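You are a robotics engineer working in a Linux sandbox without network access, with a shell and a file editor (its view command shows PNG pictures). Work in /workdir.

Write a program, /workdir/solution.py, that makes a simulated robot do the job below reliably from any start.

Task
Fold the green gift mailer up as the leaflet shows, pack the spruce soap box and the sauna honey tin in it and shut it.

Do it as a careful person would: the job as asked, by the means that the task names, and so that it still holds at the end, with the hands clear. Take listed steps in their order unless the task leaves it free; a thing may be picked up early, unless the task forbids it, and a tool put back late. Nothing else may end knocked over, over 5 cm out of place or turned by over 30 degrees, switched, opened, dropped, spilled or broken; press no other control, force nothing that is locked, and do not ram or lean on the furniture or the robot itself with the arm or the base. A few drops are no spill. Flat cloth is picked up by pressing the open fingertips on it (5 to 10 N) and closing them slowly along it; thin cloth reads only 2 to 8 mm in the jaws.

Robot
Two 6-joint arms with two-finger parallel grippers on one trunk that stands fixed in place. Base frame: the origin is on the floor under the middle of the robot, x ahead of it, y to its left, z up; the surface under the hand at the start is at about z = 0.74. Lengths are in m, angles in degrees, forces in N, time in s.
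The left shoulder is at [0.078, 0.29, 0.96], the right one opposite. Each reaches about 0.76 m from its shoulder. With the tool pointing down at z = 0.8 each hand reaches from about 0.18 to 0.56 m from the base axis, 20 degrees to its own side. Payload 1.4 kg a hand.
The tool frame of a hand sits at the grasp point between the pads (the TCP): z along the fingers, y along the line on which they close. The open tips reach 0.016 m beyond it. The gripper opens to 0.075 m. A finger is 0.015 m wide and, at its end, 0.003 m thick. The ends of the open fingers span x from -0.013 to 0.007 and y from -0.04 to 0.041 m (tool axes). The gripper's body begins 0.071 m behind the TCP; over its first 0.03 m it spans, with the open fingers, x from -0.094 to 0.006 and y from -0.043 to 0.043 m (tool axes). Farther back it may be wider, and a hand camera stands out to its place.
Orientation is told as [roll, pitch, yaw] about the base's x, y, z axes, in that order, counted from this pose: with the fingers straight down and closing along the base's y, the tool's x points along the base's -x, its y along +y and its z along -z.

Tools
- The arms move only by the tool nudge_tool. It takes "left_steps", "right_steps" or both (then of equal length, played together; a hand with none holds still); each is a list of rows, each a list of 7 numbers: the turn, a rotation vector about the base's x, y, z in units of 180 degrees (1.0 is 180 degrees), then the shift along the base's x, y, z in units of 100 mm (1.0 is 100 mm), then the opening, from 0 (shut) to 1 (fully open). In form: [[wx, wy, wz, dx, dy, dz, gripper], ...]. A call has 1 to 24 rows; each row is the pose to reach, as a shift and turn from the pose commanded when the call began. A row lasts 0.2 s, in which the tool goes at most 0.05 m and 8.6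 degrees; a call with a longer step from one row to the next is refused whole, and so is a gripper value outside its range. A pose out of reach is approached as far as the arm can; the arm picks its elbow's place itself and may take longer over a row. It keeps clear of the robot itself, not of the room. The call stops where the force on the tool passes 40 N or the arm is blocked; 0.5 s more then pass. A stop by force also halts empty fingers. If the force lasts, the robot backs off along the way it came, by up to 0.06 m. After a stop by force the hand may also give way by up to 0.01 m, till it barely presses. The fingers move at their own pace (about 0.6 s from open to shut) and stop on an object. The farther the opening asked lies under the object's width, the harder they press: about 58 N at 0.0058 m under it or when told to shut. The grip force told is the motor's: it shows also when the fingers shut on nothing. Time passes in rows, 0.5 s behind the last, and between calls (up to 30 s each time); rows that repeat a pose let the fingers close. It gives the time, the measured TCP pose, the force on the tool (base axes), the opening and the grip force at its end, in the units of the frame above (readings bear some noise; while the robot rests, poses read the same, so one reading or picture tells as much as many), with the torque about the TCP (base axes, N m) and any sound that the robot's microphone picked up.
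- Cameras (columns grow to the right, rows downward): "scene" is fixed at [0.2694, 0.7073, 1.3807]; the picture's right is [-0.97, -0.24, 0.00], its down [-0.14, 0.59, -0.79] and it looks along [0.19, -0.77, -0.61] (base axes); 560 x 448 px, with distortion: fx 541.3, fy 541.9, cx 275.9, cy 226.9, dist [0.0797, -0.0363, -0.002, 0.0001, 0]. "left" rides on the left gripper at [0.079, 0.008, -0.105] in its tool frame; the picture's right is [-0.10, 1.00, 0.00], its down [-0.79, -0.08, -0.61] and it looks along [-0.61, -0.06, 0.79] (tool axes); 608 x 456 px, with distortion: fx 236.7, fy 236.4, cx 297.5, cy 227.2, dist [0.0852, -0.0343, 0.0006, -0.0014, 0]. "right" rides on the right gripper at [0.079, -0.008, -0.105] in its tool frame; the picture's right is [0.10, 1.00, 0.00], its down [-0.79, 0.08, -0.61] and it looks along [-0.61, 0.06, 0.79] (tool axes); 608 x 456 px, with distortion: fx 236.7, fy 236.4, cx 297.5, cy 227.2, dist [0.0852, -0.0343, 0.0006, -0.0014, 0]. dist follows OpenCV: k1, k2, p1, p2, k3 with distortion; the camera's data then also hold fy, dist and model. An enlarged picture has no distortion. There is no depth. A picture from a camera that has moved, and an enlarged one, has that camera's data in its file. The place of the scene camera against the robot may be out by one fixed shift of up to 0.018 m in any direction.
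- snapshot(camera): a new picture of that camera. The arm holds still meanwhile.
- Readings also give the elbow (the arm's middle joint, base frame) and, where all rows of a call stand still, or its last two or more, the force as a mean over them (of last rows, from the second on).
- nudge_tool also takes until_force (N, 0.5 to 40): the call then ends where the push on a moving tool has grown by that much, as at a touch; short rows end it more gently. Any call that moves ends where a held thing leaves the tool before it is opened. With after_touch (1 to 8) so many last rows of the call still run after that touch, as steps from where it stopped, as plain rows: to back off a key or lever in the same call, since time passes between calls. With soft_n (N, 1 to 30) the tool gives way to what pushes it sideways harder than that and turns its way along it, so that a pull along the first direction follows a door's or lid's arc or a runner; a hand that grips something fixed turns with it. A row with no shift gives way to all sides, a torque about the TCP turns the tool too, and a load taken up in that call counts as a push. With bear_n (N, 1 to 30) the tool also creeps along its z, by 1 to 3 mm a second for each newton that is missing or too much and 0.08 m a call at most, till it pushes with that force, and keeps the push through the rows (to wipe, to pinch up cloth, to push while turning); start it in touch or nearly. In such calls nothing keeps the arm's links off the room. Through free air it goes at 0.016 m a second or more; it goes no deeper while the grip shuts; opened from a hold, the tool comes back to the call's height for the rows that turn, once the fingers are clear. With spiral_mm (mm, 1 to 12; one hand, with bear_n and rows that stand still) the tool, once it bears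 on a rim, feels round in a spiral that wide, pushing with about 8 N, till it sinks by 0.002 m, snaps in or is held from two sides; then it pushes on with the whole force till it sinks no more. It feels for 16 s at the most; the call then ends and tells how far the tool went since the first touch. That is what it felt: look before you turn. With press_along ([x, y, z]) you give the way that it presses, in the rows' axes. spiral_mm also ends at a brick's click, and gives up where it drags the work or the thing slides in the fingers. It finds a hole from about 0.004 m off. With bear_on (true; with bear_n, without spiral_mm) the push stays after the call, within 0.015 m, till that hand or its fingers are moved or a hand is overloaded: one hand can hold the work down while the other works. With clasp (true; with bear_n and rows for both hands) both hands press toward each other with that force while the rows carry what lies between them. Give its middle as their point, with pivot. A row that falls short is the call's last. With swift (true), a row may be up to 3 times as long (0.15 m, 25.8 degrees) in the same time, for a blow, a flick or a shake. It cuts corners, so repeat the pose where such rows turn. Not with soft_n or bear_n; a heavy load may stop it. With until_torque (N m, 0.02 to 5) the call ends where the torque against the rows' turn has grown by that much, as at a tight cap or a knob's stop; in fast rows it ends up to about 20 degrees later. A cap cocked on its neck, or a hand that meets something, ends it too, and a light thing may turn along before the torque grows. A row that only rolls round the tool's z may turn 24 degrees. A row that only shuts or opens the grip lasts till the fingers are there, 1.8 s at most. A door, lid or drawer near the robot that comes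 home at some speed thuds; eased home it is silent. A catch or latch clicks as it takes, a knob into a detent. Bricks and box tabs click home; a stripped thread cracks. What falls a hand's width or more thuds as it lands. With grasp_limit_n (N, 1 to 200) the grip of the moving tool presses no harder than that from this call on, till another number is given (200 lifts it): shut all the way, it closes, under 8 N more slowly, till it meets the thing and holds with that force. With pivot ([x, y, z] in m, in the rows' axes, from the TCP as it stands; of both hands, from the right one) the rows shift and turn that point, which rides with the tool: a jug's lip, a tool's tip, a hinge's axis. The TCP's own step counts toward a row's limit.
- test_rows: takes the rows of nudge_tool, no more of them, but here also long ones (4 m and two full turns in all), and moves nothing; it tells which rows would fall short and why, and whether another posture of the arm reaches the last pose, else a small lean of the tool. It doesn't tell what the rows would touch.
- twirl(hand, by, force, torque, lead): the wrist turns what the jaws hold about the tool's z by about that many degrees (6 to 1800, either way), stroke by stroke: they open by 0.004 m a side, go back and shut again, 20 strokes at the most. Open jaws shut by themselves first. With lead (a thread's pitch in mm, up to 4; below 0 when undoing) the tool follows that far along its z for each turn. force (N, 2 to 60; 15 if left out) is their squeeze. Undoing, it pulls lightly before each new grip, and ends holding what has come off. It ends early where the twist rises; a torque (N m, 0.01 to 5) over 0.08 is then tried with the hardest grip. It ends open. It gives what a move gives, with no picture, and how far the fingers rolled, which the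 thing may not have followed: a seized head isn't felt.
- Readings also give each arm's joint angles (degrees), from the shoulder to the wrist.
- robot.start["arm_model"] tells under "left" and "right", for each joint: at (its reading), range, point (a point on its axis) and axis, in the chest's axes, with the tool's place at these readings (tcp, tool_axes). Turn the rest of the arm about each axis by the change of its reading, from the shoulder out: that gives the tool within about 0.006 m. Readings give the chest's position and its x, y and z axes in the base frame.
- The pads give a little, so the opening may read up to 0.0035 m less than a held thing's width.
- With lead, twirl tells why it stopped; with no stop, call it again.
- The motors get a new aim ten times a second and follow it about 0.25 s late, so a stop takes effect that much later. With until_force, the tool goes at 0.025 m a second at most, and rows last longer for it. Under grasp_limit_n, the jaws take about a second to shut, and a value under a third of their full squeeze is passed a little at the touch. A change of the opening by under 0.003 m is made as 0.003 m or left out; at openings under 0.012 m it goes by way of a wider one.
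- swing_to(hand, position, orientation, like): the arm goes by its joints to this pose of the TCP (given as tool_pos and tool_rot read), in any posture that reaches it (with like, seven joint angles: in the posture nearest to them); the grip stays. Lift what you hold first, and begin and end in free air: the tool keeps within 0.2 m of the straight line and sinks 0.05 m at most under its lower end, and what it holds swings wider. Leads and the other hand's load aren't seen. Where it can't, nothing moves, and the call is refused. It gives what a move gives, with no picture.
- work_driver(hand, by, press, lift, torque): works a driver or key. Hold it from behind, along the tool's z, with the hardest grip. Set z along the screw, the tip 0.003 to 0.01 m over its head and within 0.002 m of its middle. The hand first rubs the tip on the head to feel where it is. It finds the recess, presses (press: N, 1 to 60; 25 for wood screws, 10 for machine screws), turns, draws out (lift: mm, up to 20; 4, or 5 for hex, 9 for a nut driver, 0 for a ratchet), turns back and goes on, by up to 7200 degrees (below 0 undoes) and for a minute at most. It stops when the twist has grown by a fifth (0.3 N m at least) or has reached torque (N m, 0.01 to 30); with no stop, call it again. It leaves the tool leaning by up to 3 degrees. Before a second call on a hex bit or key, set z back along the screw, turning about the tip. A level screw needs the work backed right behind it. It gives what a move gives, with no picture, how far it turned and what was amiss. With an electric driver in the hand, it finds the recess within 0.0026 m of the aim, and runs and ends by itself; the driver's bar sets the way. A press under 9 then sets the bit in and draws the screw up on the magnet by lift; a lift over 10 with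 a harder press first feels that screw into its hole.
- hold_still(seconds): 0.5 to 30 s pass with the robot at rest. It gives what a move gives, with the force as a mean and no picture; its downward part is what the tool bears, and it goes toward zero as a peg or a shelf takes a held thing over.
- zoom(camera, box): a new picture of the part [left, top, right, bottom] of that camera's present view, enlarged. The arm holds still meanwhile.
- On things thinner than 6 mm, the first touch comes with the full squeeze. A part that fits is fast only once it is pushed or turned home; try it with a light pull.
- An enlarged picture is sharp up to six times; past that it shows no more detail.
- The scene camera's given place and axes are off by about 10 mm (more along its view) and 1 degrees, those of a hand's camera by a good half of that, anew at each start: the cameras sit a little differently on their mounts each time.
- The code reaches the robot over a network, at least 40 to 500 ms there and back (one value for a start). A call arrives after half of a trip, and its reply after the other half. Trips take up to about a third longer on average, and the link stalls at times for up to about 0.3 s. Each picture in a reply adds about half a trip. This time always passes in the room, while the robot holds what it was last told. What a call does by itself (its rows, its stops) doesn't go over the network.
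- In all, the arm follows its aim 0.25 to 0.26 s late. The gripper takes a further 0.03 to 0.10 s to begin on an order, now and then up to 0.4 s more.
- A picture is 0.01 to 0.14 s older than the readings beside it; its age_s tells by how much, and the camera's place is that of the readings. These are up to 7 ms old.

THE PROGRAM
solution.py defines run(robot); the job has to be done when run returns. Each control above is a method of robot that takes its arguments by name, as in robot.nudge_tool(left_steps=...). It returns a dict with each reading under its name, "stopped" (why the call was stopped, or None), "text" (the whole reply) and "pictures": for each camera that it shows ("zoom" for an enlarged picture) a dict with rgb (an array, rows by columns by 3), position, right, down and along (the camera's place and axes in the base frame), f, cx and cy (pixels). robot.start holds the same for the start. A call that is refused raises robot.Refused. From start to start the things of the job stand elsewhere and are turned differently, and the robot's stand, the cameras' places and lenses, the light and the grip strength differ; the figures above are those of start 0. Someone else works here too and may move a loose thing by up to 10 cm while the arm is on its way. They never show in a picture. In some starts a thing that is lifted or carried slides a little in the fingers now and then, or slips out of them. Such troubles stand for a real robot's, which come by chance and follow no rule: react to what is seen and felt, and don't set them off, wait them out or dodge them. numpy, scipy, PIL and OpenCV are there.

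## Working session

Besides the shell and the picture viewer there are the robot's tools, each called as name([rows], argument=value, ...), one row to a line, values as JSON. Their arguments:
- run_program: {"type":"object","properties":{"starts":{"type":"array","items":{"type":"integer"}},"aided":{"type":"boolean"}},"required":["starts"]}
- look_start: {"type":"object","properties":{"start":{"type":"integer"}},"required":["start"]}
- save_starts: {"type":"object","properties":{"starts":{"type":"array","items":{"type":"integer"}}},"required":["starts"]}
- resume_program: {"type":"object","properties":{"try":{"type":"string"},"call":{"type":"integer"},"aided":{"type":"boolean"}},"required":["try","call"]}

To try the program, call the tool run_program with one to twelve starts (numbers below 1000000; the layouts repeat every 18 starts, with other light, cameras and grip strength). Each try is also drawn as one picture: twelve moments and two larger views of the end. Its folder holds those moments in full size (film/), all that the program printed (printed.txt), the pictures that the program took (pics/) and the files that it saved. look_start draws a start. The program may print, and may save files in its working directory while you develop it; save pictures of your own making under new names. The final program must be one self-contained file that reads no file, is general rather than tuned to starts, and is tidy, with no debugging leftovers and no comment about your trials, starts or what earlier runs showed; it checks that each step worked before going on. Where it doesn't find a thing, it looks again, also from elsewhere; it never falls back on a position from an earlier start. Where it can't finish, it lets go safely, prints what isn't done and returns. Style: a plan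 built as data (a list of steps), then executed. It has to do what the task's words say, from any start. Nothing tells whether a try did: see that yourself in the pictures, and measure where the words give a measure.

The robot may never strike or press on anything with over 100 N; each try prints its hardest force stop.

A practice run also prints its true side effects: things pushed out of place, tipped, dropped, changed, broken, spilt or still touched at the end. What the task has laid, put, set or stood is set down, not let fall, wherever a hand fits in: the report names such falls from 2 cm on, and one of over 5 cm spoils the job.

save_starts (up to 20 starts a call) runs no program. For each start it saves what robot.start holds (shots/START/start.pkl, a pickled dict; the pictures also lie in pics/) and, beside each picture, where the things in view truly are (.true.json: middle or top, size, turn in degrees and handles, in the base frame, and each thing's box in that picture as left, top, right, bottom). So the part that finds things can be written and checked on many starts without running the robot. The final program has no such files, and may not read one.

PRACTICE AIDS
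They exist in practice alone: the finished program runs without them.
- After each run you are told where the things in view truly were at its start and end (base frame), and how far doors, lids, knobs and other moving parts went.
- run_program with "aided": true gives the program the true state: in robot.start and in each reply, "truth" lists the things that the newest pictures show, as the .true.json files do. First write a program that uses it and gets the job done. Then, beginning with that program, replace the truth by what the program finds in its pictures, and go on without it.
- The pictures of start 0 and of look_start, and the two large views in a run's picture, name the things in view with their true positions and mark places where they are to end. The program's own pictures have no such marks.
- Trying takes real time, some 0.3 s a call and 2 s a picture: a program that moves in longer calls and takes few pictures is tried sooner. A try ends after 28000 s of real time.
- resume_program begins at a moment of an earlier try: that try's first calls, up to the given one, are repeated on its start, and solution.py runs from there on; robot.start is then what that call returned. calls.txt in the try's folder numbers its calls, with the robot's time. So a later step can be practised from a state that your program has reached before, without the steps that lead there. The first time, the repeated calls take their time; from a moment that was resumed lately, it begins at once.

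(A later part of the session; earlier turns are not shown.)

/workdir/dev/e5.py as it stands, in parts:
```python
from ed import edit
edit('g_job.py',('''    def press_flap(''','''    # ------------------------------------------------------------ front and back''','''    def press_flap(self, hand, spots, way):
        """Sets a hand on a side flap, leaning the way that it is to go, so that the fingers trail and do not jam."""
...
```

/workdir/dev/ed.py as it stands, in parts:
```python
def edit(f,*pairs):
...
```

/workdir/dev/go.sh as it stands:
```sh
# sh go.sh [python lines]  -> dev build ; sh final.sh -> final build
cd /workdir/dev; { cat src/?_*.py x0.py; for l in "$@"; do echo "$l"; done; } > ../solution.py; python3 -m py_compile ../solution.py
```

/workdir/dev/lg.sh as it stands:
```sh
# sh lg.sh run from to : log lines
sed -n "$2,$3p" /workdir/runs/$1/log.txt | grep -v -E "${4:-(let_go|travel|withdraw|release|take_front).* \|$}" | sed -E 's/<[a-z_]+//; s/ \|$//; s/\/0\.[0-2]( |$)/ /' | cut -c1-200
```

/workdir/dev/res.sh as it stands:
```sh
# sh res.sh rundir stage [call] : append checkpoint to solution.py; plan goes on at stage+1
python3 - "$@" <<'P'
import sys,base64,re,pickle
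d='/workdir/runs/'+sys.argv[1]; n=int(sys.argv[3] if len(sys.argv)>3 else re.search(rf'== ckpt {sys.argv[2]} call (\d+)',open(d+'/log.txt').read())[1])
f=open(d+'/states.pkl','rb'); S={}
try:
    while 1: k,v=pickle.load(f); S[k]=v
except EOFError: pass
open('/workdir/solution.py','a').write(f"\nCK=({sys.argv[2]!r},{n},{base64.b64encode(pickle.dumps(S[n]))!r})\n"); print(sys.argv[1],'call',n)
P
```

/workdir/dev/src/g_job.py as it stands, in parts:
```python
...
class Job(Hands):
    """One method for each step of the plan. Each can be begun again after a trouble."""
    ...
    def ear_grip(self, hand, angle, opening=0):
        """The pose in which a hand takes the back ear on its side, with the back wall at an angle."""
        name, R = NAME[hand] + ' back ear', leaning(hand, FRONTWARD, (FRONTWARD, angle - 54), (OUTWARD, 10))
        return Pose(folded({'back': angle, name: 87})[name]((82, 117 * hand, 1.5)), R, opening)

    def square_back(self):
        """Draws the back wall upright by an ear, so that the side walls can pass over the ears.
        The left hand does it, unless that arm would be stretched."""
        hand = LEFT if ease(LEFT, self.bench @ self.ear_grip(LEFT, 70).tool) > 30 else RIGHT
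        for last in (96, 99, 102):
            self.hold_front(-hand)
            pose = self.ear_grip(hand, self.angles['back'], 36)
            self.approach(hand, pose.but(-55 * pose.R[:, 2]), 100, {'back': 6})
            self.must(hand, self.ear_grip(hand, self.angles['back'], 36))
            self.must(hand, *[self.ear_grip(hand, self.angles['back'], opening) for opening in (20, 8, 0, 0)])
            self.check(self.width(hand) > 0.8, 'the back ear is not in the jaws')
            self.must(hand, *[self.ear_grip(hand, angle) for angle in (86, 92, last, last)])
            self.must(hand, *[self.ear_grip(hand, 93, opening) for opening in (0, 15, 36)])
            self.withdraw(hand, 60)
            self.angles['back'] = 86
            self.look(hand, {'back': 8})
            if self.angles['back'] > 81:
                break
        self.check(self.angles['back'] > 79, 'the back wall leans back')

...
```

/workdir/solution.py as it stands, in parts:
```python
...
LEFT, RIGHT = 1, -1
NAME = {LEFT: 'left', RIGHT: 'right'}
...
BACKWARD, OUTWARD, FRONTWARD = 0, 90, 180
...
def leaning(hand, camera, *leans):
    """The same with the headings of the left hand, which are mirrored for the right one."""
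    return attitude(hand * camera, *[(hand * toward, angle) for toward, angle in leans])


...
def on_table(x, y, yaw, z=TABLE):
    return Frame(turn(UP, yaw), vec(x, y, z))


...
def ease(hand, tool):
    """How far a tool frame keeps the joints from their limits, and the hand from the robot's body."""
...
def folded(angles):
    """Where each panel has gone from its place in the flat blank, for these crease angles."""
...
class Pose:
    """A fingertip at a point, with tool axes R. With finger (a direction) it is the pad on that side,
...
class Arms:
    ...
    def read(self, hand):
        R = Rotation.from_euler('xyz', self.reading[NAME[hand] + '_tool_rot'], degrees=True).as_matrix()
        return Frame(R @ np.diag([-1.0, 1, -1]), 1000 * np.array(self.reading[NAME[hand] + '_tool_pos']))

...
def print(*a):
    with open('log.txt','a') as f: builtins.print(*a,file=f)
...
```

```bash
cd /workdir/dev; for r in ../runs/110_*; do r=$(basename $r); echo $r; a=$(grep -n "ckpt 10" ../runs/$r/log.txt | cut -d: -f1); b=$(grep -n "ckpt 11" ../runs/$r/log.txt | cut -d: -f1); sh lg.sh $r $a $((b+9)); grep -E "Trouble|ckpt 13|FAILED" ../runs/$r/log.txt; done
```

```text
110_start71
== ckpt 10 call 166 t=221.5 turn the left front ear in | B=73 F=90 lbe=83 lfe=89 lo=-0 L=2 rbe=88 rfe=87 ro=0 409,-196,1,-14,1
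167 release r -66,-39,28 e-6,-1,-1 F1,0,-1 g40 | F=86
171  look l 0.91 d-1,-2,0 W400,-188,-13 B=70/72
174 take_front l -54,39,32 e1,1,2 F-2,1,2 g2/55.3 | F=89
175 hold_front l -57,40,27 e-2,2,-5 F-2,2,20 g2/54.7
177  look r 0.82 d1,2,0 W398,-189,-13 B=70/72
179 square_back r 28,-88,37 e-5,-2,-2 F-1,0,1 g36 | B=69
180 square_back r 33,-89,36 e0,-3,-2 F-3,3,7 g5/50.4
181 square_back r 18,-91,24 e-1,-5,-2 F-3,4,14 g4/49.3 | B=93 L=-1
182 square_back r 21,-85,28 e1,1,0 F0,-1,-2 g36 | B=89
184  look r 0.88 d1,3,1 W398,-192,-14 B=87/89
== ckpt 11 call 185 t=246.2 set the back wall square | B=89 F=89 lbe=83 lfe=89 lo=-0 L=-1 rbe=88 rfe=87 ro=0 409,-196,1,-14,1
bench 400,-210,-13 tray 423,125,156
186 release l -67,43,27 e-7,5,-5 F3,-1,-2 g40 | F=86
190  look r 0.99 d-1,-4,-2 W400,-190,-14 B=87/89
193 take_front r -55,-38,29 e0,0,-1 F2,-2,2 g2/55.4 | F=90
194 hold_front r -52,-38,30 e3,0,1 F-2,0,1 g2/54.6 | M(410,-217,1,-14,1)
== ckpt 13 call 246 t=326.4 roll the left side over its ears | B=88 F=90 lbe=89 lfe=89 li=93 lo=90 lt=88 L=-1 rbe=88 rfe=87 ro=0 410,-217,1,-14,1
110_start73
== ckpt 10 call 185 t=206.7 turn the left front ear in | B=73 F=89 lbe=83 lfe=86 li=2 lo=0 lt=-0 L=0 rbe=86 rfe=86 ro=0 412,-171,1,-11,0
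186 release r -66,-39,28 e-6,-1,-1 F2,0,-2 g40 | M(413,-174,0,-12,0)
190  look l 0.88 d-7,0,0 W408,-188,-13 B=73/73
193 take_front l -54,37,31 e1,-1,1 F-4,2,1 g2/56.0 | M(419,-174,1,-11,0)
194 hold_front l -54,40,26 e1,2,-5 F-1,1,24 g2/56.0
196  look r 0.81 d-3,-3,2 W414,-187,-13 B=71/73
198 square_back r 32,-89,39 e-1,-3,1 F-3,-3,0 g36/0.8 | B=68
199 square_back r 37,-85,40 e5,2,2 F-3,2,7 g6/38.3 | B=66 lfe=85 rbe=90 rw=9 M(426,-175,0,-10,0)
200 square_back r 22,-86,29 e3,0,3 F-1,2,13 g5/36.0 | B=90
201 square_back r 19,-86,29 e-1,1,1 F-1,0,-3 g36 | rbe=85
203  look r 0.85 d1,1,1 W413,-186,-13 B=85/88
== ckpt 11 call 204 t=227.4 set the back wall square | B=90 F=89 lbe=83 lfe=85 li=2 lo=0 lt=-0 L=0 rbe=85 rfe=86 ro=0 rw=9 426,-175,0,-10,0
bench 400,-215,-13 tray 474,119,6
205 release l -67,41,28 e-7,3,-3 F3,-2,-2 g40 | F=86
209  look r 0.72 d-5,0,-2 W415,-186,-11 B=86/88
212 take_front r -56,-37,29 e-1,1,-1 F1,0,1 g2/55.8 | B=86 F=90
213 hold_front r -56,-38,29 e-1,0,0 F2,0,0 g2/55.8 | M(408,-202,1,-11,0)
== ckpt 13 call 263 t=296.0 roll the left side over its ears | B=87 F=90 lbe=90 lfe=90 li=96 lo=90 lt=85 L=0 rbe=85 rfe=86 ro=0 rw=9 408,-202,1,-11,0
110_start81
== ckpt 10 call 205 t=251.4 turn the left front ear in | B=72 F=89 lbe=84 lfe=87 lo=0 L=0 rbe=84 rfe=86 ro=0 408,-165,1,-11,0
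210  look l 0.94 d-3,0,0 W408,-167,-13 B=71/72
213 take_front l -52,37,31 e3,-1,1 F-2,1,2 g2/53.9 | M(413,-165,1,-12,0)
214 hold_front l -53,40,27 e2,2,-4 F-3,2,21 g2/54.5
216  look r 0.71 d-3,0,1 W411,-168,-13 B=70/72
218 square_back r 32,-88,39 e-2,-2,0 F-2,-3,1 g36/0.5 | B=68
219 square_back r 35,-91,38 e1,-5,-1 F-2,-4,2 g13/48.0 | rbe=68 rw=6 M(417,-163,1,-9,0)
220 square_back r 22,-82,29 e3,5,3 F-2,2,8 g6/38.3 | B=88 rbe=93 rfe=95 rw=8
221 square_back r 20,-85,28 e-1,2,0 F0,1,-2 g36 | B=86 rbe=84 rfe=85
223  look r 0.71 d-2,-1,0 W412,-168,-11 B=82/86
== ckpt 11 call 224 t=276.1 set the back wall square | B=86 F=89 lbe=84 lfe=87 lo=0 L=0 rbe=84 rfe=85 ro=0 rw=8 417,-163,1,-9,0
bench 400,-195,-13 tray 519,110,168
225 release l -63,39,29 e-3,1,-3 F3,-2,-1 g40 | F=87
229  look r 0.91 d-3,-3,0 W416,-166,-12 B=84/86
232 take_front r -54,-38,30 e1,0,0 F-1,0,2 g2/53.8 | F=90
233 hold_front r -52,-35,31 e3,3,1 F3,2,1 g2/53.9 | M(407,-191,2,-11,1)
== ckpt 13 call 284 t=354.4 roll the left side over its ears | B=87 F=90 lbe=90 lfe=90 li=101 lo=90 lt=80 L=0 rbe=84 rfe=85 ro=0 rw=8 407,-191,2,-11,1
110_start89
== ckpt 10 call 160 t=186.2 turn the left front ear in | B=73 F=90 lbe=84 lfe=86 lo=1 L=0 rbe=82 rfe=87 ro=0 411,-198,1,-13,0
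161 release r -65,-39,28 e-5,-1,0 F3,0,-2 g40 | F=85
165  look l 0.82 d0,-3,0 W404,-195,-13 B=70/72
168 take_front l -52,38,31 e3,0,1 F-5,2,1 g2/54.7 | F=89
169 hold_front l -56,39,26 e-1,1,-6 F-3,5,23 g2/55.0
171  look r 0.89 d-1,1,1 W405,-196,-13 B=71/72
173 square_back r 27,-88,39 e-6,-2,1 F0,0,1 g36 | B=70
174 square_back r 31,-89,38 e-2,-3,0 F0,4,6 g5/48.1 | rbe=88 M(414,-201,0,-14,0)
175 square_back r 17,-89,26 e-2,-2,0 F-4,3,17 g5/48.9 | B=93
176 square_back r 21,-86,29 e0,1,1 F-1,-1,-2 g36 | B=89 rbe=82
178  look r 0.86 d3,1,1 W403,-196,-13 B=87/89
== ckpt 11 call 179 t=207.5 set the back wall square | B=89 F=89 lbe=84 lfe=86 lo=1 L=0 rbe=82 rfe=87 ro=0 414,-201,0,-14,0
bench 400,-210,-13 tray 423,125,156
180 release l -66,41,28 e-6,3,-4 F3,-2,-2 g40 | F=85
184  look r 0.93 d-1,-2,-1 W405,-195,-13 B=87/89
187 take_front r -54,-37,29 e1,1,-1 F1,0,1 g2/54.7 | F=90
188 hold_front r -53,-34,30 e2,4,1 F1,2,2 g2/54.8 | M(410,-210,2,-13,1)
== ckpt 13 call 236 t=275.6 roll the left side over its ears | B=88 F=90 lbe=90 lfe=90 li=94 lo=89 lt=86 L=0 rbe=82 rfe=87 ro=0 409,-213,1,-13,0
```

```bash
cd /workdir/dev; cat > e.py <<'E'
from ed import edit
edit('g_job.py',("""        name, R = NAME[hand] + ' back ear', leaning(hand, FRONTWARD, (FRONTWARD, angle - 54), (OUTWARD, 10))
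        return Pose(folded({'back': angle, name: 87})[name]((82, 117 * hand, 1.5)), R, opening)
""","""        name, lean = NAME[hand] + ' back ear', np.interp(angle, (62, 102), (17, 49))
        return Pose(folded({'back': angle, name: 87})[name]((82, 117 * hand, 1.5)),
                    leaning(hand, FRONTWARD, (FRONTWARD, lean), (OUTWARD, 10)), opening)
"""),("self.ear_grip(LEFT, 70).tool) > 30","self.ear_grip(LEFT, 70).tool) > 38"))
E
python3 e.py; sh go.sh "LAST=11"; cd ..; python3 - <<'E'
from solution import *
for y in range(-105,-220,-15): print(y,[round(ease(h,on_table(405,y,-13)@Job.ear_grip(None,h,a).tool)) for h in (LEFT,RIGHT) for a in (70,96,102)])
import builtins; builtins.print(open('log.txt').read())
E
rm -f log.txt; grep -h "^bench" runs/10[24]_*/log.txt | awk 'NR%5==2' | cut -d' ' -f2 | tr '\n' ' '; cd dev; sh res.sh 110_start81 10
```

```text
-105 [58, 62, 57, 48, 26, 22]
-120 [54, 65, 60, 48, 24, 20]
-135 [50, 68, 64, 47, 23, 19]
-150 [45, 71, 67, 46, 22, 18]
-165 [40, 70, 67, 46, 21, 17]
-180 [35, 69, 66, 46, 21, 16]
-195 [28, 66, 65, 46, 20, 16]
-210 [21, 62, 64, 46, 20, 16]

405,-105,-13 405,-165,-13 405,-130,-13 405,-105,-13 405,-105,-13 405,-130,-13 405,-105,-13 405,-105,-13 405,-105,-13 405,-195,-13 405,-105,-13 405,-185,-13 405,-160,-13 405,-165,-15 405,-175,-13 405,-105,-13 405,-105,-13 405,-105,-13 405,-105,-13 405,-170,-13 405,-130,-13 110_start81 call 205
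```

resume_program(try="110_start81", call=205, aided=true)

```text
start 81: the program ran to its end; ended at 265 s after 11 calls; force stops 0; side effects: gift box front is still touched; picture: runs/111_start81/film.png
truly, at the start (base frame, m): green gift mailer middle [0.376, -0.231, 0.741], turned -76.0 degrees; spruce soap box middle [0.473, 0.122, 0.753], turned -99.0 degrees; green gift mailer inside top [0.38, -0.23, 0.743], turned -76.0 degrees; sauna honey tin middle [0.563, 0.101, 0.753], turned -109.0 degrees; water jug middle [0.535, 0.62, 0.912], turned -70.0 degrees; green gift mailer left front ear middle [0.269, -0.145, 0.741], turned to -0.0 degrees (shut 90.0, open 0.0); green gift mailer left outer wall middle [0.348, -0.115, 0.741], turned to -0.0 degrees (shut 90.0, open 0.0); green gift mailer front wall middle [0.294, -0.251, 0.741], turned to 0.0 degrees (shut 90.0, open 0.0); green gift mailer left wall top middle [0.34, -0.082, 0.741], turned to 0.0 degrees (shut 90.0, open 0.0); green gift mailer left inner wall middle [0.332, -0.05, 0.741], turned to 0.0 degrees (shut 90.0, open 0.0); green gift mailer left back ear middle [0.431, -0.106, 0.741], turned to 0.0 degrees (shut 90.0, open 0.0); green gift mailer back wall middle [0.458, -0.211, 0.741], turned to -0.0 degrees (shut 90.0, open 0.0); green gift mailer right front ear middle [0.321, -0.356, 0.741], turned to -0.0 degrees (shut 90.0, open 0.0); green gift mailer right outer wall middle [0.404, -0.346, 0.741], turned to -0.0 degrees (shut 90.0, open 0.0); green gift mailer left lid wing middle [0.515, -0.095, 0.741], turned to 0.0 degrees (shut 90.0, open 0.0); green gift mailer right back ear middle [0.482, -0.317, 0.741], turned to 0.0 degrees (shut 90.0, open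 0.0)
truly, at the end (base frame, m): green gift mailer middle [0.409, -0.164, 0.742], turned -102.0 degrees; spruce soap box middle [0.473, 0.122, 0.753], turned -99.0 degrees; sauna honey tin middle [0.563, 0.101, 0.753], turned -109.0 degrees; green gift mailer front wall middle [0.356, -0.153, 0.772], turned to 89.7 degrees (shut 90.0, open 0.0); green gift mailer right front ear middle [0.361, -0.243, 0.771], turned to 84.9 degrees (shut 90.0, open 0.0); green gift mailer left front ear middle [0.398, -0.073, 0.771], turned to 86.2 degrees (shut 90.0, open 0.0); green gift mailer left back ear middle [0.458, -0.085, 0.771], turned to 83.1 degrees (shut 90.0, open 0.0); green gift mailer left outer wall middle [0.435, -0.048, 0.742], turned to 0.2 degrees (shut 90.0, open 0.0); green gift mailer left lid wing middle [0.486, -0.08, 0.855], turned to -1.2 degrees (shut 90.0, open 0.0); green gift mailer right back ear middle [0.421, -0.257, 0.771], turned to 83.7 degrees (shut 90.0, open 0.0); green gift mailer right outer wall middle [0.384, -0.281, 0.742], turned to 0.1 degrees (shut 90.0, open 0.0); green gift mailer left wall top middle [0.442, -0.015, 0.742], turned to -0.2 degrees (shut 90.0, open 0.0); green gift mailer back wall middle [0.463, -0.176, 0.772], turned to 88.3 degrees (shut 90.0, open 0.0); green gift mailer left inner wall middle [0.449, 0.017, 0.742], turned to 0.3 degrees (shut 90.0, open 0.0); green gift mailer right wall top middle [0.376, -0.314, 0.742], turned to -0.2 degrees (shut 90.0, open 0.0); green gift mailer lid middle [0.465, -0.177, 0.855], turned to 0.7 degrees (shut 90.0, open 0.0)
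truly, parts that move: green gift mailer left front ear turns from 90 (shut) to 0 (open) degrees: -0 at the start, -58.5 to 165.7 on the way, 86.2 at the end; green gift mailer left outer wall turns from 90 (shut) to 0 (open) degrees: -0 at the start, -0.1 to 2.4 on the way, 0.2 at the end; green gift mailer front wall turns from 90 (shut) to 0 (open) degrees: 0 at the start, 0 to 159.6 on the way, 89.7 at the end; green gift mailer left wall top turns from 90 (shut) to 0 (open) degrees: 0 at the start, -0.3 to 0.2 on the way, -0.2 at the end; green gift mailer left inner wall turns from 90 (shut) to 0 (open) degrees: 0 at the start, 0 to 0.3 on the way, 0.3 at the end; green gift mailer left back ear turns from 90 (shut) to 0 (open) degrees: 0 at the start, -54.9 to 163.5 on the way, 83.1 at the end; green gift mailer back wall turns from 90 (shut) to 0 (open) degrees: -0 at the start, -0 to 157.8 on the way, 88.3 at the end; green gift mailer right front ear turns from 90 (shut) to 0 (open) degrees: -0 at the start, -58.5 to 164.5 on the way, 84.9 at the end
```

```bash
cd /workdir/dev; sh lg.sh 111_start81 1 99;  sh go.sh "LAST=11"; sh res.sh 110_start73 10
```

```text
207  look l 0.81 d1,0,-1 W405,-167,-13 B=69/72
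209 square_back l 35,87,40 e1,0,1 F-5,3,0 g36 
210 square_back l 35,88,39 e1,1,0 F-2,-1,5 g5/53.9 | lbe=90
211 square_back l 21,89,31 e1,2,5 F3,-5,6 g4/53.6 | B=93
212 square_back l 21,86,29 e0,-1,1 F-4,3,1 g36 | B=88 lbe=83
214  look l 0.98 d-1,-3,0 W406,-165,-13 B=86/88
== ckpt 11 call 215 t=264.0 set the back wall square | B=88 F=89 lbe=83 lfe=87 lo=0 L=0 rbe=84 rfe=86 ro=0 408,-165,1,-11,0
DONE
110_start73 call 185
```

resume_program(try="110_start73", call=185, aided=true)

```text
start 73: the program ran to its end; ended at 228 s after 20 calls; force stops 0; side effects: gift box front is still touched; picture: runs/112_start73/film.png
truly, at the start (base frame, m): green gift mailer middle [0.377, -0.184, 0.741], turned -67.0 degrees; spruce soap box middle [0.517, 0.134, 0.753], turned 101.0 degrees; green gift mailer inside top [0.381, -0.182, 0.743], turned -67.0 degrees; sauna honey tin middle [0.425, 0.122, 0.753], turned 91.0 degrees; green gift mailer front wall middle [0.3, -0.217, 0.741], turned to 0.0 degrees (shut 90.0, open 0.0); green gift mailer right front ear middle [0.343, -0.316, 0.741], turned to -0.0 degrees (shut 90.0, open 0.0); green gift mailer left front ear middle [0.258, -0.116, 0.741], turned to -0.0 degrees (shut 90.0, open 0.0); green gift mailer right outer wall middle [0.423, -0.294, 0.741], turned to -0.0 degrees (shut 90.0, open 0.0); green gift mailer back wall middle [0.455, -0.151, 0.741], turned to -0.0 degrees (shut 90.0, open 0.0); green gift mailer left outer wall middle [0.331, -0.074, 0.741], turned to -0.0 degrees (shut 90.0, open 0.0); green gift mailer right wall top middle [0.436, -0.325, 0.741], turned to 0.0 degrees (shut 90.0, open 0.0); green gift mailer left wall top middle [0.318, -0.043, 0.741],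 turned to 0.0 degrees (shut 90.0, open 0.0); green gift mailer right back ear middle [0.496, -0.252, 0.741], turned to 0.0 degrees (shut 90.0, open 0.0); green gift mailer left back ear middle [0.412, -0.052, 0.741], turned to 0.0 degrees (shut 90.0, open 0.0); green gift mailer right inner wall middle [0.449, -0.356, 0.741], turned to 0.0 degrees (shut 90.0, open 0.0); green gift mailer left inner wall middle [0.305, -0.012, 0.741], turned to 0.0 degrees (shut 90.0, open 0.0)
truly, at the end (base frame, m): green gift mailer middle [0.422, -0.175, 0.742], turned -101.0 degrees; spruce soap box middle [0.517, 0.134, 0.753], turned 101.0 degrees; sauna honey tin middle [0.425, 0.123, 0.753], turned 91.0 degrees; green gift mailer front wall middle [0.368, -0.165, 0.772], turned to 88.3 degrees (shut 90.0, open 0.0); green gift mailer right front ear middle [0.374, -0.255, 0.771], turned to 84.6 degrees (shut 90.0, open 0.0); green gift mailer left front ear middle [0.408, -0.084, 0.771], turned to 84.7 degrees (shut 90.0, open 0.0); green gift mailer right back ear middle [0.435, -0.267, 0.771], turned to 85.1 degrees (shut 90.0, open 0.0); green gift mailer right lid wing middle [0.457, -0.284, 0.855], turned to -1.3 degrees (shut 90.0, open 0.0); green gift mailer right outer wall middle [0.399, -0.292, 0.742], turned to 0.0 degrees (shut 90.0, open 0.0); green gift mailer left back ear middle [0.468, -0.095, 0.771], turned to 82.2 degrees (shut 90.0, open 0.0); green gift mailer left outer wall middle [0.444, -0.059, 0.742], turned to 0.0 degrees (shut 90.0, open 0.0); green gift mailer right wall top middle [0.393, -0.326, 0.742], turned to -0.2 degrees (shut 90.0, open 0.0); green gift mailer back wall middle [0.475, -0.186, 0.772], turned to 89.7 degrees (shut 90.0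, open 0.0); green gift mailer right inner wall middle [0.386, -0.358, 0.742], turned to 0.2 degrees (shut 90.0, open 0.0); green gift mailer lid middle [0.476, -0.186, 0.855], turned to -0.8 degrees (shut 90.0, open 0.0); green gift mailer left wall top middle [0.451, -0.025, 0.742], turned to -0.3 degrees (shut 90.0, open 0.0)
truly, parts that move: green gift mailer front wall turns from 90 (shut) to 0 (open) degrees: 0 at the start, 0 to 157.5 on the way, 88.3 at the end; green gift mailer right front ear turns from 90 (shut) to 0 (open) degrees: -0 at the start, -51.9 to 164.6 on the way, 84.6 at the end; green gift mailer left front ear turns from 90 (shut) to 0 (open) degrees: -0 at the start, -51.9 to 164.4 on the way, 84.7 at the end; green gift mailer right outer wall turns from 90 (shut) to 0 (open) degrees: -0 at the start, -0 to 2.4 on the way, 0 at the end; green gift mailer back wall turns from 90 (shut) to 0 (open) degrees: -0 at the start, -0 to 162.3 on the way, 89.7 at the end; green gift mailer left outer wall turns from 90 (shut) to 0 (open) degrees: -0 at the start, -0.1 to 2.7 on the way, 0 at the end; green gift mailer right wall top turns from 90 (shut) to 0 (open) degrees: 0 at the start, -0.2 to 0.2 on the way, -0.2 at the end; green gift mailer left wall top turns from 90 (shut) to 0 (open) degrees: 0 at the start, -0.3 to 2.4 on the way, -0.3 at the end
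```

```bash
cd /workdir/dev; sh lg.sh 112_start73 1 99
```

```text
186 release r -66,-39,28 e-6,-1,-1 F1,-1,-1 g40 | M(413,-174,0,-12,0)
190  look l 0.92 d-5,1,-1 W407,-188,-13 B=73/73
193 take_front l -53,35,32 e2,-3,2 F2,-1,0 g2/56.1 | M(420,-174,1,-11,0)
194 hold_front l -53,39,27 e2,1,-5 F-3,2,20 g2/56.3
196  look r 0.82 d-5,-3,1 W414,-188,-13 B=72/73
198 square_back r 30,-88,37 e-3,-1,-1 F-2,0,1 g36 
199 square_back r 33,-88,38 e1,-1,-1 F-1,3,7 g5/48.1 | rbe=89
200 square_back r 22,-88,29 e2,-1,3 F-8,1,21 g5/49.1 | B=93
201 square_back r 20,-86,28 e0,1,0 F-1,1,-2 g36 | B=90 rbe=85
203  look r 0.82 d9,2,2 W409,-188,-14 B=86/90
== ckpt 11 call 204 t=228.1 set the back wall square | B=90 F=89 lbe=83 lfe=86 li=2 lo=0 lt=-0 L=0 rbe=85 rfe=86 ro=0 420,-174,1,-11,0
DONE
```

```bash
cd /workdir/dev; sed -n '/def packed/,$p' src/g_job.py; cat src/?_*.py > ../solution.py; cp ../solution.py final_113.py; python3 -m py_compile ../solution.py; awk 'length>120' ../solution.py | wc -l; md5sum ../solution.py; sed -n 1,25p ../solution.py
```

```text
    def packed(self, thing):
        """Looks into the box, if need be with both hands."""
        for hand in NAME:
            R = leaning(hand, OUTWARD, (OUTWARD, 8), (FRONTWARD, 9))
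            if hand * self.tip(hand)[1] > 130:
                self.travel(hand, Pose((-34, 130 * hand, 132), R, 74), 125)
            self.approach(hand, Pose((-26, 40 * hand, 130), R, 74), 125)
            seen = thing.lies_in(self.view, self.eye(self.view), self.work)
            self.must(hand, Pose((-34, 130 * hand, 132), R, 74))
            self.park(hand)
            if seen:
                return True
        return False

    def room(self, pose):
        """How far the jaws, closing at a pose, keep from the box and from the rim of the tray."""
        pads = pose.tool([(x, y, 16) for x in (-8, 7) for y in range(-40, 41, 5)])
        room = (np.abs(pads[:, :2]) - (68, 102)).max(1)
        if self.tray:
            pads = (self.tray.inv @ self.work)(pads)
            room = np.minimum(room, np.abs((np.abs(pads[:, :2]) - (107, 62)).max(1)))
        return room.min()

    def grasp(self, thing, place):
        """How to take a thing: leaning as the hand will in the box, if the arm reaches that and the jaws have room."""
        camera = self.facing(thing, place)
        poses = [Pose(vec(*place.t[:2], TABLE + 9) + (0 if thing.round else lean / 3) * heading(camera),
                      attitude(camera + askew, (camera + askew, lean)), 74).moved(self.work.inv)
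                 for lean in (29, 22, 15, 8) for askew in ((0, -25, -50, 25) if thing.round else (0, -10, 10))]
        return max(poses, key=lambda pose: min(9, ease(LEFT, self.work @ pose.tool)) + min(9, self.room(pose)))

    def draw_clear(self, pose, top):
        """Presses the fingertips on a thing's top and draws it to where the jaws have room for a pose."""
        shift = max((reach * heading(angle) for reach in (15, 25, 35) for angle in range(0, 360, 20)),
                    key=lambda shift: min(20, self.room(pose.but(shift))))
        tips = pose.but(point=top, opening=8)
        self.must(LEFT, tips.but(16 * UP), tips.but(16 * UP))
        tips = tips.but(self.touch_down(LEFT, tips, np.arange(9, -9, -1.5)) * UP)
        self.must(LEFT, *[tips.but(share * shift, push=3 * share * unit(shift) - 2 * UP) for share in (0, 1)], step=6)
        self.must(LEFT, tips.but(shift + 30 * UP))

    def pick(self, thing):
        """Takes a thing; gives the hand's pose, and where the thing's middle is in the tool's axes."""
        for looks_left in (3, 2, 1, 0):
            place = self.locate(thing)
            pose, top = self.grasp(thing, place), self.work.inv(place.t)
            self.must(LEFT, pose.but(60 * UP), pose.but(28 * UP))
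            if looks_left and self.stays(thing, place):
                if self.room(pose) > 7:
                    break
                self.draw_clear(pose, top)
        self.must(LEFT, pose.but(6 * UP), step=10)
        self.check(self.force(LEFT)[2] < 9, f'the fingers have come down on the {thing.name}')
        self.must(LEFT, pose, step=6)
        pose = pose.but(UP * np.clip((self.force(LEFT)[2] - 2) / 2.5, 0, 6), opening=0)
        self.must(LEFT, pose.but(opening=74), pose, pose, grasp_limit_n=14)
        self.check(-6 < self.width(LEFT) - thing.width < (2 if thing.round else 6),
                   f'the {thing.name} is not in the jaws')
        return pose, pose.tool.inv(top - thing.height / 2 * UP)

    def pack(self, thing, u, v):
        """Carries a thing to a place in the box, leaning clear of the lid and of the nearer side wall."""
        self.park(RIGHT, 250)
        self.release(LEFT)
        if thing in self.over_box and self.packed(thing):
            return
        taken, middle = self.pick(thing)
        down = Pose((0, 0, 0), attitude(FRONTWARD, (FRONTWARD, 29), (-np.sign(v) * OUTWARD, 9)))
        down = down.but((0, v, CARD + thing.height / 2 + 2) - down.tool(middle))

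        def carry(*poses, **options):
            self.check(self.go(LEFT, *poses, carrying=True, **options) and self.still_carries(LEFT),
                       f'the {thing.name} has left the jaws')

        self.carries[LEFT] = thing.width
        carry(taken.but(36 * UP), down.but((-24, 175 - v, 38)), down.but((-24, 125 - v, 86)))
        self.look(LEFT)
        self.over_box.add(thing)
        carry(down.but((-14, 0, 88)))
        self.look(LEFT)
        carry(down.but((2, 0, 60)), down.but((3, 0, 38)), down.but((u, 0, 26)), step=15)
        down = down.but((u, 0, min(6, self.touch_down(LEFT, down.but(u * U), (18, 10, 4, 0)))))
        self.must(LEFT, self.pose[LEFT], down, step=4, grasp_limit_n=4)
        self.carries[LEFT] = 0
        down = down.but(opening=thing.width + 8)
        self.must(LEFT, down, down, grasp_limit_n=200)
        self.must(LEFT, down.but(30 * UP), down.but((-30, 0, 105)))
        self.check(self.packed(thing), f'the {thing.name} is not in the box')

    # ------------------------------------------------------------ the lid
    def fold_wing(self, hand):
        """One finger sweeps a wing round, then the jaws squeeze it against the lid; it springs back to square."""
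        self.hold_front(-hand)
        name, mirror, R = NAME[hand] + ' wing', vec(1, hand, 1), leaning(hand, OUTWARD, (OUTWARD, 56))

        def at(angle, radius=37, behind=3, force=0):
            hinge = vec(54 - 45 * sin(self.angles['lid']), 77.5, 107)
            return Pose(mirror * (hinge + radius * heading(angle + 90) + behind * heading(angle)), R,
                        np.interp(angle, (0, 60), (14, 56)), -U, -force * mirror * heading(angle), corner=-8)

        self.approach(hand, at(0, behind=26).but(40 * hand * V), 120, {'lid': 4})
        self.must(hand, at(0, behind=26))
        self.must(hand, at(0), at(20, behind=0, force=4), step=10)
        shift = self.push_on(hand, [at(a, behind=0, force=4) for a in (42, 64, 86)])
        self.must(hand, at(108, 34, force=4).but(shift), at(128, 32, force=3).but(shift / 2),
                  at(145, 30, force=3), at(154, 30, force=4), step=10)
        jaws = Pose(mirror * (53 - 30 * sin(self.angles['lid']), 47, 107), R, corner=-8)
        self.must(hand, *[jaws.but(opening=opening) for opening in (30, 18, 9, 0, 0)], grasp_limit_n=26)
        if self.width(hand) > 4 * CARD:
            self.must(hand, *[jaws] * 6, grasp_limit_n=40)
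        layers = self.width(hand) / CARD
        self.must(hand, at(165, 31).but(opening=30), *[at(a, 32, 6) for a in (140, 115, 90, 65)], grasp_limit_n=200)
        self.withdraw(hand, 60)
        self.check(1.5 < layers < 4, f'the {name} has not come round to the lid')
        self.angles[name] = 90

    def hold_left_wall(self):
        if self.holding[LEFT] != 'left wall' or LEFT in self.adrift:
            if self.off_bench() > 2 and self.angles['lid'] < 25:
                self.hold_front(RIGHT)
            R = leaning(LEFT, FRONTWARD, (FRONTWARD, 8), (OUTWARD, 32))
            self.pin(LEFT, 'left wall', (-15, 85.5, 62.5), R, 0, 24, {'lid': 3})
        self.release(RIGHT)

    def bend_tuck(self):
        """Takes the tuck flap lightly between the jaws and turns it about its crease."""
        self.hold_left_wall()

        def at(lid, tuck, opening=0):
            return Pose(on_tuck(lid, tuck, 24) - 8 * V, leaning(RIGHT, OUTWARD, (OUTWARD, 18), (FRONTWARD, lid + tuck)),
                        opening)

        self.approach(RIGHT, at(0, 0, 70).but((0, -140, -20)), 150, {'lid': 4, 'tuck': 3})
        now = self.angles['lid'], self.angles['tuck']
        self.must(RIGHT, at(*now, 70).but(-90 * V), at(*now, 70))
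        self.check(np.linalg.norm(self.miss(RIGHT)) < 20, 'the fingers have met the tuck flap')
        self.must(RIGHT, *[at(*now, opening) for opening in (45, 25, 10, 0, 0)], grasp_limit_n=12)
        self.check(self.width(RIGHT) > 0.8, 'the tuck flap is not in the jaws')
        self.must(RIGHT, *[at(lid, tuck) for lid, tuck in ((-4, 25), (-8, 50), (-12, 72), (-17, 93)) if tuck > now[1]])
        self.must(RIGHT, at(-8, 70), at(-4, 52), at(-4, 52, 20))
        self.must(RIGHT, at(-4, 52, 42), grasp_limit_n=200)
        self.withdraw(RIGHT, 60)
        self.angles.update(lid=-2, tuck=45)
        self.look(RIGHT, {'lid': 4, 'tuck': 6}, 5, [{'tuck': 0}])
        self.check(self.angles['tuck'] > 25, 'the tuck flap has sprung back')

    def view_lid(self):
        """Looks along the lid's hinge to see how far lid and tuck flap are turned."""
        guesses = [{'lid': lid, 'tuck': 58 if lid < 60 else 143 - 0.6 * lid} for lid in range(-6, 91, 8)]
        self.approach(RIGHT, Pose((-8, -135, 125), leaning(RIGHT, OUTWARD, (OUTWARD, 38)), 74), 0,
                      {'lid': 5, 'tuck': 4}, guesses)

    def open_lid(self):
        """Lifts a lid that has sprung half open back to upright, by a finger under its tuck flap."""
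        self.hold_left_wall()
        R = leaning(RIGHT, OUTWARD, (OUTWARD, 35), (FRONTWARD, 35))
        lid, tuck = self.angles['lid'], self.angles['tuck']
        poses = [Pose(on_tuck(a, tuck, 36, -8) * (1, 0, 1) - 45 * V, R) for a in np.linspace(lid + 8, -45, 9)]
        self.check(self.travel(RIGHT, poses[0].but((-45, -60, 20)), 150), 'the lid is out of reach')
        self.must(RIGHT, poses[0].but(-45 * U), *poses, *poses[-2:2:-1], step=20)
        self.must(RIGHT, poses[3].but(-90 * V))
        self.angles.update(lid=0)
        self.view_lid()

    def lid_finger(self, point, lean, opening, push=None):
        return Pose(point, leaning(RIGHT, OUTWARD, (OUTWARD, 25), (FRONTWARD, lean)), opening, -U, push, corner=7)

    def lead_tuck(self):
        """The jaws lead the tuck flap down behind the front wall. The flap is bent no further than it must be,
        since its spring is what holds the lid."""
        def at(lid, tuck, behind=2):
            lean = np.interp(lid + tuck / 2, (22, 80, 108, 122), (10, 27, 22, 31))
            push = np.interp(lid, (40, 56), (2.5, 0.5)) * (behind < 5) * unit(LID_HINGE - on_tuck(lid, tuck, 35))
            return self.lid_finger(on_tuck(lid, tuck, 35, behind), lean, np.interp(lid, (26, 41), (52, 39)), push)

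        lid, tuck = self.angles['lid'], self.angles['tuck']
        if self.tip(RIGHT)[2] < 160:
            self.must(RIGHT, at(lid, tuck, 46).but(-150 * V))
        self.must(RIGHT, at(lid, tuck, 46), at(lid, tuck, 13))
        self.must(RIGHT, at(lid + 3, tuck + 4), at(8, 64), at(16, 78), at(25, 92), at(33, 102), step=10)
        try:
            self.push_on(RIGHT, [at(*both) for both in ((39, 106), (44, 109), (49, 111), (53, 112), (57, 112),
                                                         (60, 111), (63, 110), (66, 108), (69, 106))])
        except Trouble:
            self.lid_stuck, pose = True, self.here(RIGHT).but(opening=66)
            self.go(RIGHT, pose, pose.but(point=vec(15, 10, 230)))
            raise

    def press_lid(self):
        """Presses the lid's front edge down with the flank of a finger."""
        for u, height, force in ((-56, 71, 1), (-64, 72, 2), (-66, 58, 3), (-66, 44, 5), (-66, 40, 9), (-68, 70, 0)):
            self.must(RIGHT, self.lid_finger((u, LID_HINGE[1], height), 35, 42, -force * UP), step=10)
        self.angles.update(lid=90, tuck=90)

    def shut(self):
        """Leads the tuck flap in, unless it is in already, and presses the lid home once the left hand is clear."""
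        if self.lid_stuck:
            self.park(RIGHT)
            self.view_lid()
        if 25 < self.angles['lid'] < 70:
            self.open_lid()
        if self.lid_stuck and self.angles['lid'] < 25:
            self.fold_wing(RIGHT)
            self.fold_wing(LEFT)
        if self.angles['lid'] < 70:
            self.hold_left_wall()
            self.lid_stuck = False
            self.lead_tuck()
            self.press_lid()
        self.park(LEFT, 230)
        self.travel(RIGHT, self.lid_finger((-56, LID_HINGE[1], 100), 35, 42), 110)
        self.press_lid()
        self.withdraw(RIGHT, 50)
        self.must(RIGHT, self.pose[RIGHT].but(point=vec(-90, -130, 120)))
        self.view_lid()
        self.check(self.angles['lid'] > 86.5, 'the lid has not stayed shut')
0
0c7717737515e5b25241042210727147  ../solution.py
"""Folds the green gift mailer up, packs the spruce soap box and the sauna honey tin in it and shuts it."""
import re

import cv2
import numpy as np
from scipy.optimize import least_squares
from scipy.spatial.transform import Rotation

# Lengths are in mm, angles in degrees and forces in N. The mailer's own axes are
# U (from the front wall to the lid), V (to its left) and UP, from the middle of its base.
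U, V, UP = np.eye(3)
LEFT, RIGHT = 1, -1
NAME = {LEFT: 'left', RIGHT: 'right'}
TABLE = 740.0
BACKWARD, OUTWARD, FRONTWARD = 0, 90, 180


def vec(*a):
    return np.array(a, float)


def unit(v):
    return np.asarray(v, float) / np.linalg.norm(v)
```

run_program(starts=[100,101,102,103,104,105,106,107,108,109,110,111])

```text
start 100: the program ran to its end; ended at 614 s after 469 calls; force stops 0; side effects: none; picture: runs/113_start100/film.png
truly, at the start (base frame, m): green gift mailer middle [0.305, -0.172, 0.741], turned -117.0 degrees; spruce soap box middle [0.327, 0.246, 0.753], turned -125.0 degrees; green gift mailer inside top [0.308, -0.174, 0.743], turned -117.0 degrees; sauna honey tin middle [0.4, 0.188, 0.753], turned -135.0 degrees; green gift mailer back wall middle [0.38, -0.21, 0.741], turned to -0.0 degrees (shut 90.0, open 0.0); green gift mailer left back ear middle [0.427, -0.112, 0.741], turned to 0.0 degrees (shut 90.0, open 0.0); water jug middle [0.385, 0.72, 0.912], turned -70.0 degrees; green gift mailer left outer wall middle [0.358, -0.065, 0.741], turned to -0.0 degrees (shut 90.0, open 0.0); green gift mailer lid middle [0.454, -0.247, 0.741], turned to -0.0 degrees (shut 90.0, open 0.0); green gift mailer front wall middle [0.229, -0.134, 0.741], turned to 0.0 degrees (shut 90.0, open 0.0); green gift mailer right back ear middle [0.33, -0.306, 0.741], turned to 0.0 degrees (shut 90.0, open 0.0); green gift mailer left wall top middle [0.373, -0.035, 0.741], turned to 0.0 degrees (shut 90.0, open 0.0); green gift mailer left lid wing middle [0.499, -0.158, 0.741], turned to 0.0 degrees (shut 90.0, open 0.0); green gift mailer right outer wall middle [0.251, -0.278, 0.741], turned to -0.0 degrees (shut 90.0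, open 0.0); green gift mailer left front ear middle [0.279, -0.037, 0.741], turned to -0.0 degrees (shut 90.0, open 0.0); green gift mailer right lid wing middle [0.41, -0.336, 0.741], turned to 0.0 degrees (shut 90.0, open 0.0)
truly, at the end (base frame, m): green gift mailer middle [0.42, -0.166, 0.741], turned -102.0 degrees; spruce soap box middle [0.327, 0.246, 0.753], turned -125.0 degrees; green gift mailer inside top [0.424, -0.166, 0.743], turned -102.0 degrees; sauna honey tin middle [0.4, 0.188, 0.753], turned -135.0 degrees; green gift mailer left wall top middle [0.446, -0.041, 0.793], turned to 30.7 degrees (shut 90.0, open 0.0); green gift mailer left inner wall middle [0.441, -0.068, 0.808], turned to 74.1 degrees (shut 90.0, open 0.0); green gift mailer right inner wall middle [0.382, -0.348, 0.742], turned to 0.2 degrees (shut 90.0, open 0.0); green gift mailer left lid wing middle [0.513, -0.084, 0.854], turned to -0.2 degrees (shut 90.0, open 0.0); green gift mailer right lid wing middle [0.472, -0.278, 0.854], turned to 0.0 degrees (shut 90.0, open 0.0); green gift mailer right wall top middle [0.388, -0.315, 0.742], turned to -0.3 degrees (shut 90.0, open 0.0); green gift mailer left outer wall middle [0.442, -0.06, 0.765], turned to 51.2 degrees (shut 90.0, open 0.0); green gift mailer left front ear middle [0.407, -0.074, 0.771], turned to 85.4 degrees (shut 90.0, open 0.0); green gift mailer right outer wall middle [0.395, -0.282, 0.742], turned to 0.5 degrees (shut 90.0, open 0.0); green gift mailer right front ear middle [0.372, -0.244, 0.771], turned to 86.0 degrees (shut 90.0, open 0.0); green gift mailer left back ear middle [0.474, -0.085, 0.774], turned to 78.7 degrees (shut 90.0, open 0.0); green gift mailer right back ear middle [0.437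, -0.258, 0.774], turned to 84.6 degrees (shut 90.0, open 0.0)
truly, parts that move: green gift mailer back wall turns from 90 (shut) to 0 (open) degrees: -0 at the start, -0 to 162.2 on the way, 80.1 at the end; green gift mailer left back ear turns from 90 (shut) to 0 (open) degrees: 0 at the start, -71.6 to 141.9 on the way, 78.7 at the end; green gift mailer left outer wall turns from 90 (shut) to 0 (open) degrees: -0 at the start, -0 to 91.2 on the way, 51.2 at the end; green gift mailer lid turns from 90 (shut) to 0 (open) degrees: -0 at the start, -0.4 to 3 on the way, -0.4 at the end; green gift mailer front wall turns from 90 (shut) to 0 (open) degrees: 0 at the start, 0 to 156.7 on the way, 88.3 at the end; green gift mailer right back ear turns from 90 (shut) to 0 (open) degrees: 0 at the start, -71.6 to 167.1 on the way, 84.6 at the end; green gift mailer left wall top turns from 90 (shut) to 0 (open) degrees: 0 at the start, -0.3 to 69.1 on the way, 30.7 at the end; green gift mailer left lid wing turns from 90 (shut) to 0 (open) degrees: 0 at the start, -0.2 to 1.3 on the way, -0.2 at the end
Trouble in the step "roll the left side over its ears": the left tabs have not clicked home.
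Trouble in the step "roll the left side over its ears": the left tabs have not clicked home.
Trouble in the step "roll the left side over its ears": the left tabs have not clicked home.
Trouble in the step "roll the left side over its ears": the left tabs have not clicked home.
Trouble in the step "roll the left side over its ears": the finger has stuck on the wall.
Trouble in the step "roll the left side over its ears": the left tabs have not clicked home.
Not done: roll the left side over its ears; choose a place for packing; roll the right side over its ears; pack the spruce soap box; pack the sauna honey tin; choose a place for shutting the lid; fold the right wing of the lid; fold the left wing of the lid; fold the tuck flap; shut the lid.

start 101: the program ran to its end; ended at 549 s after 397 calls; force stops 0; side effects: none; picture: runs/113_start101/film.png
truly, at the start (base frame, m): green gift mailer middle [0.372, -0.132, 0.741], turned -99.0 degrees; spruce soap box middle [0.311, 0.17, 0.753], turned -54.0 degrees; green gift mailer inside top [0.376, -0.132, 0.743], turned -99.0 degrees; sauna honey tin middle [0.39, 0.219, 0.753], turned -64.0 degrees; green gift mailer front wall middle [0.289, -0.118, 0.741], turned to 0.0 degrees (shut 90.0, open 0.0); small order tray middle [0.349, 0.193, 0.745], turned -58.0 degrees; green gift mailer left inner wall middle [0.402, 0.052, 0.741], turned to 0.0 degrees (shut 90.0, open 0.0); green gift mailer left front ear middle [0.308, -0.011, 0.741], turned to -0.0 degrees (shut 90.0, open 0.0); green gift mailer right front ear middle [0.272, -0.225, 0.741], turned to -0.0 degrees (shut 90.0, open 0.0); green gift mailer left wall top middle [0.397, 0.019, 0.741], turned to 0.0 degrees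 (shut 90.0, open 0.0); green gift mailer left outer wall middle [0.391, -0.014, 0.741], turned to -0.0 degrees (shut 90.0, open 0.0); green gift mailer right outer wall middle [0.352, -0.249, 0.741], turned to -0.0 degrees (shut 90.0, open 0.0); green gift mailer back wall middle [0.455, -0.146, 0.741], turned to -0.0 degrees (shut 90.0, open 0.0); green gift mailer right wall top middle [0.346, -0.282, 0.741], turned to 0.0 degrees (shut 90.0, open 0.0); green gift mailer left back ear middle [0.472, -0.038, 0.741], turned to 0.0 degrees (shut 90.0, open 0.0); green gift mailer right back ear middle [0.436, -0.253, 0.741], turned to 0.0 degrees (shut 90.0, open 0.0)
truly, at the end (base frame, m): green gift mailer middle [0.394, -0.07, 0.741], turned -101.0 degrees; spruce soap box middle [0.395, -0.108, 0.752], turned -11.0 degrees; green gift mailer inside top [0.398, -0.071, 0.743], turned -101.0 degrees; sauna honey tin middle [0.398, -0.04, 0.752], turned -60.0 degrees; green gift mailer right wall top middle [0.378, -0.154, 0.802], turned to 91.4 degrees (shut 90.0, open 0.0); green gift mailer right outer wall middle [0.377, -0.157, 0.772], turned to 89.6 degrees (shut 90.0, open 0.0); green gift mailer right lid wing middle [0.38, -0.145, 0.778], turned to 92.1 degrees (shut 90.0, open 0.0); green gift mailer right inner wall middle [0.378, -0.15, 0.772], turned to 87.9 degrees (shut 90.0, open 0.0); green gift mailer left wall top middle [0.411, 0.014, 0.802], turned to 92.9 degrees (shut 90.0, open 0.0); small order tray middle [0.349, 0.193, 0.745], turned -58.0 degrees; green gift mailer lid middle [0.394, -0.07, 0.8], turned to 91.5 degrees (shut 90.0, open 0.0); green gift mailer left outer wall middle [0.411, 0.017, 0.772], turned to 89.6 degrees (shut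 90.0, open 0.0); green gift mailer left inner wall middle [0.41, 0.01, 0.772], turned to 86.4 degrees (shut 90.0, open 0.0); green gift mailer left lid wing middle [0.41, 0.005, 0.778], turned to 90.7 degrees (shut 90.0, open 0.0); green gift mailer tuck flap middle [0.344, -0.06, 0.771], turned to 88.1 degrees (shut 90.0, open 0.0); green gift mailer front wall middle [0.341, -0.059, 0.772], turned to 89.4 degrees (shut 90.0, open 0.0)
truly, parts that move: green gift mailer front wall turns from 90 (shut) to 0 (open) degrees: 0 at the start, 0 to 159.1 on the way, 89.4 at the end; green gift mailer left inner wall turns from 90 (shut) to 0 (open) degrees: 0 at the start, 0 to 110.8 on the way, 86.4 at the end; green gift mailer left front ear turns from 90 (shut) to 0 (open) degrees: -0 at the start, -56.8 to 168.5 on the way, 89.5 at the end; green gift mailer right front ear turns from 90 (shut) to 0 (open) degrees: -0 at the start, -56.8 to 169 on the way, 89.5 at the end; green gift mailer left wall top turns from 90 (shut) to 0 (open) degrees: 0 at the start, -0.2 to 99.4 on the way, 92.9 at the end; green gift mailer left outer wall turns from 90 (shut) to 0 (open) degrees: -0 at the start, -0.1 to 90.5 on the way, 89.6 at the end; green gift mailer right outer wall turns from 90 (shut) to 0 (open) degrees: -0 at the start, -0 to 90.5 on the way, 89.6 at the end; green gift mailer back wall turns from 90 (shut) to 0 (open) degrees: -0 at the start, -0 to 160.5 on the way, 91 at the end
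The mailer is folded, packed and shut.

start 102: the program ran to its end; ended at 568 s after 402 calls; force stops 0; side effects: none; picture: runs/113_start102/film.png
truly, at the start (base frame, m): green gift mailer middle [0.388, -0.031, 0.741], turned -112.0 degrees; spruce soap box middle [0.525, 0.338, 0.753], turned -114.0 degrees; green gift mailer inside top [0.392, -0.033, 0.743], turned -112.0 degrees; sauna honey tin middle [0.607, 0.294, 0.753], turned -124.0 degrees; green gift mailer right inner wall middle [0.318, -0.204, 0.741], turned to 0.0 degrees (shut 90.0, open 0.0); red t-shirt middle [0.603, -0.62, 0.772], its own corners (two of the hem, then the upper outer ends) [[0.524, -0.625, 0.741], [0.596, -0.616, 0.741], [0.653, -0.719, 0.741], [0.548, -0.544, 0.741]], the middle of its top edge [0.687, -0.643, 0.745], 21% lying open; green gift mailer right wall top middle [0.33, -0.173, 0.741], turned to 0.0 degrees (shut 90.0, open 0.0); green gift mailer right back ear middle [0.424, -0.163, 0.741], turned to 0.0 degrees (shut 90.0, open 0.0); green gift mailer right lid wing middle [0.506, -0.187, 0.741], turned to 0.0 degrees (shut 90.0, open 0.0); green gift mailer right outer wall middle [0.343, -0.142, 0.741], turned to -0.0 degrees (shut 90.0, open 0.0); green gift mailer right front ear middle [0.27, -0.101, 0.741], turned to -0.0 degrees (shut 90.0, open 0.0)
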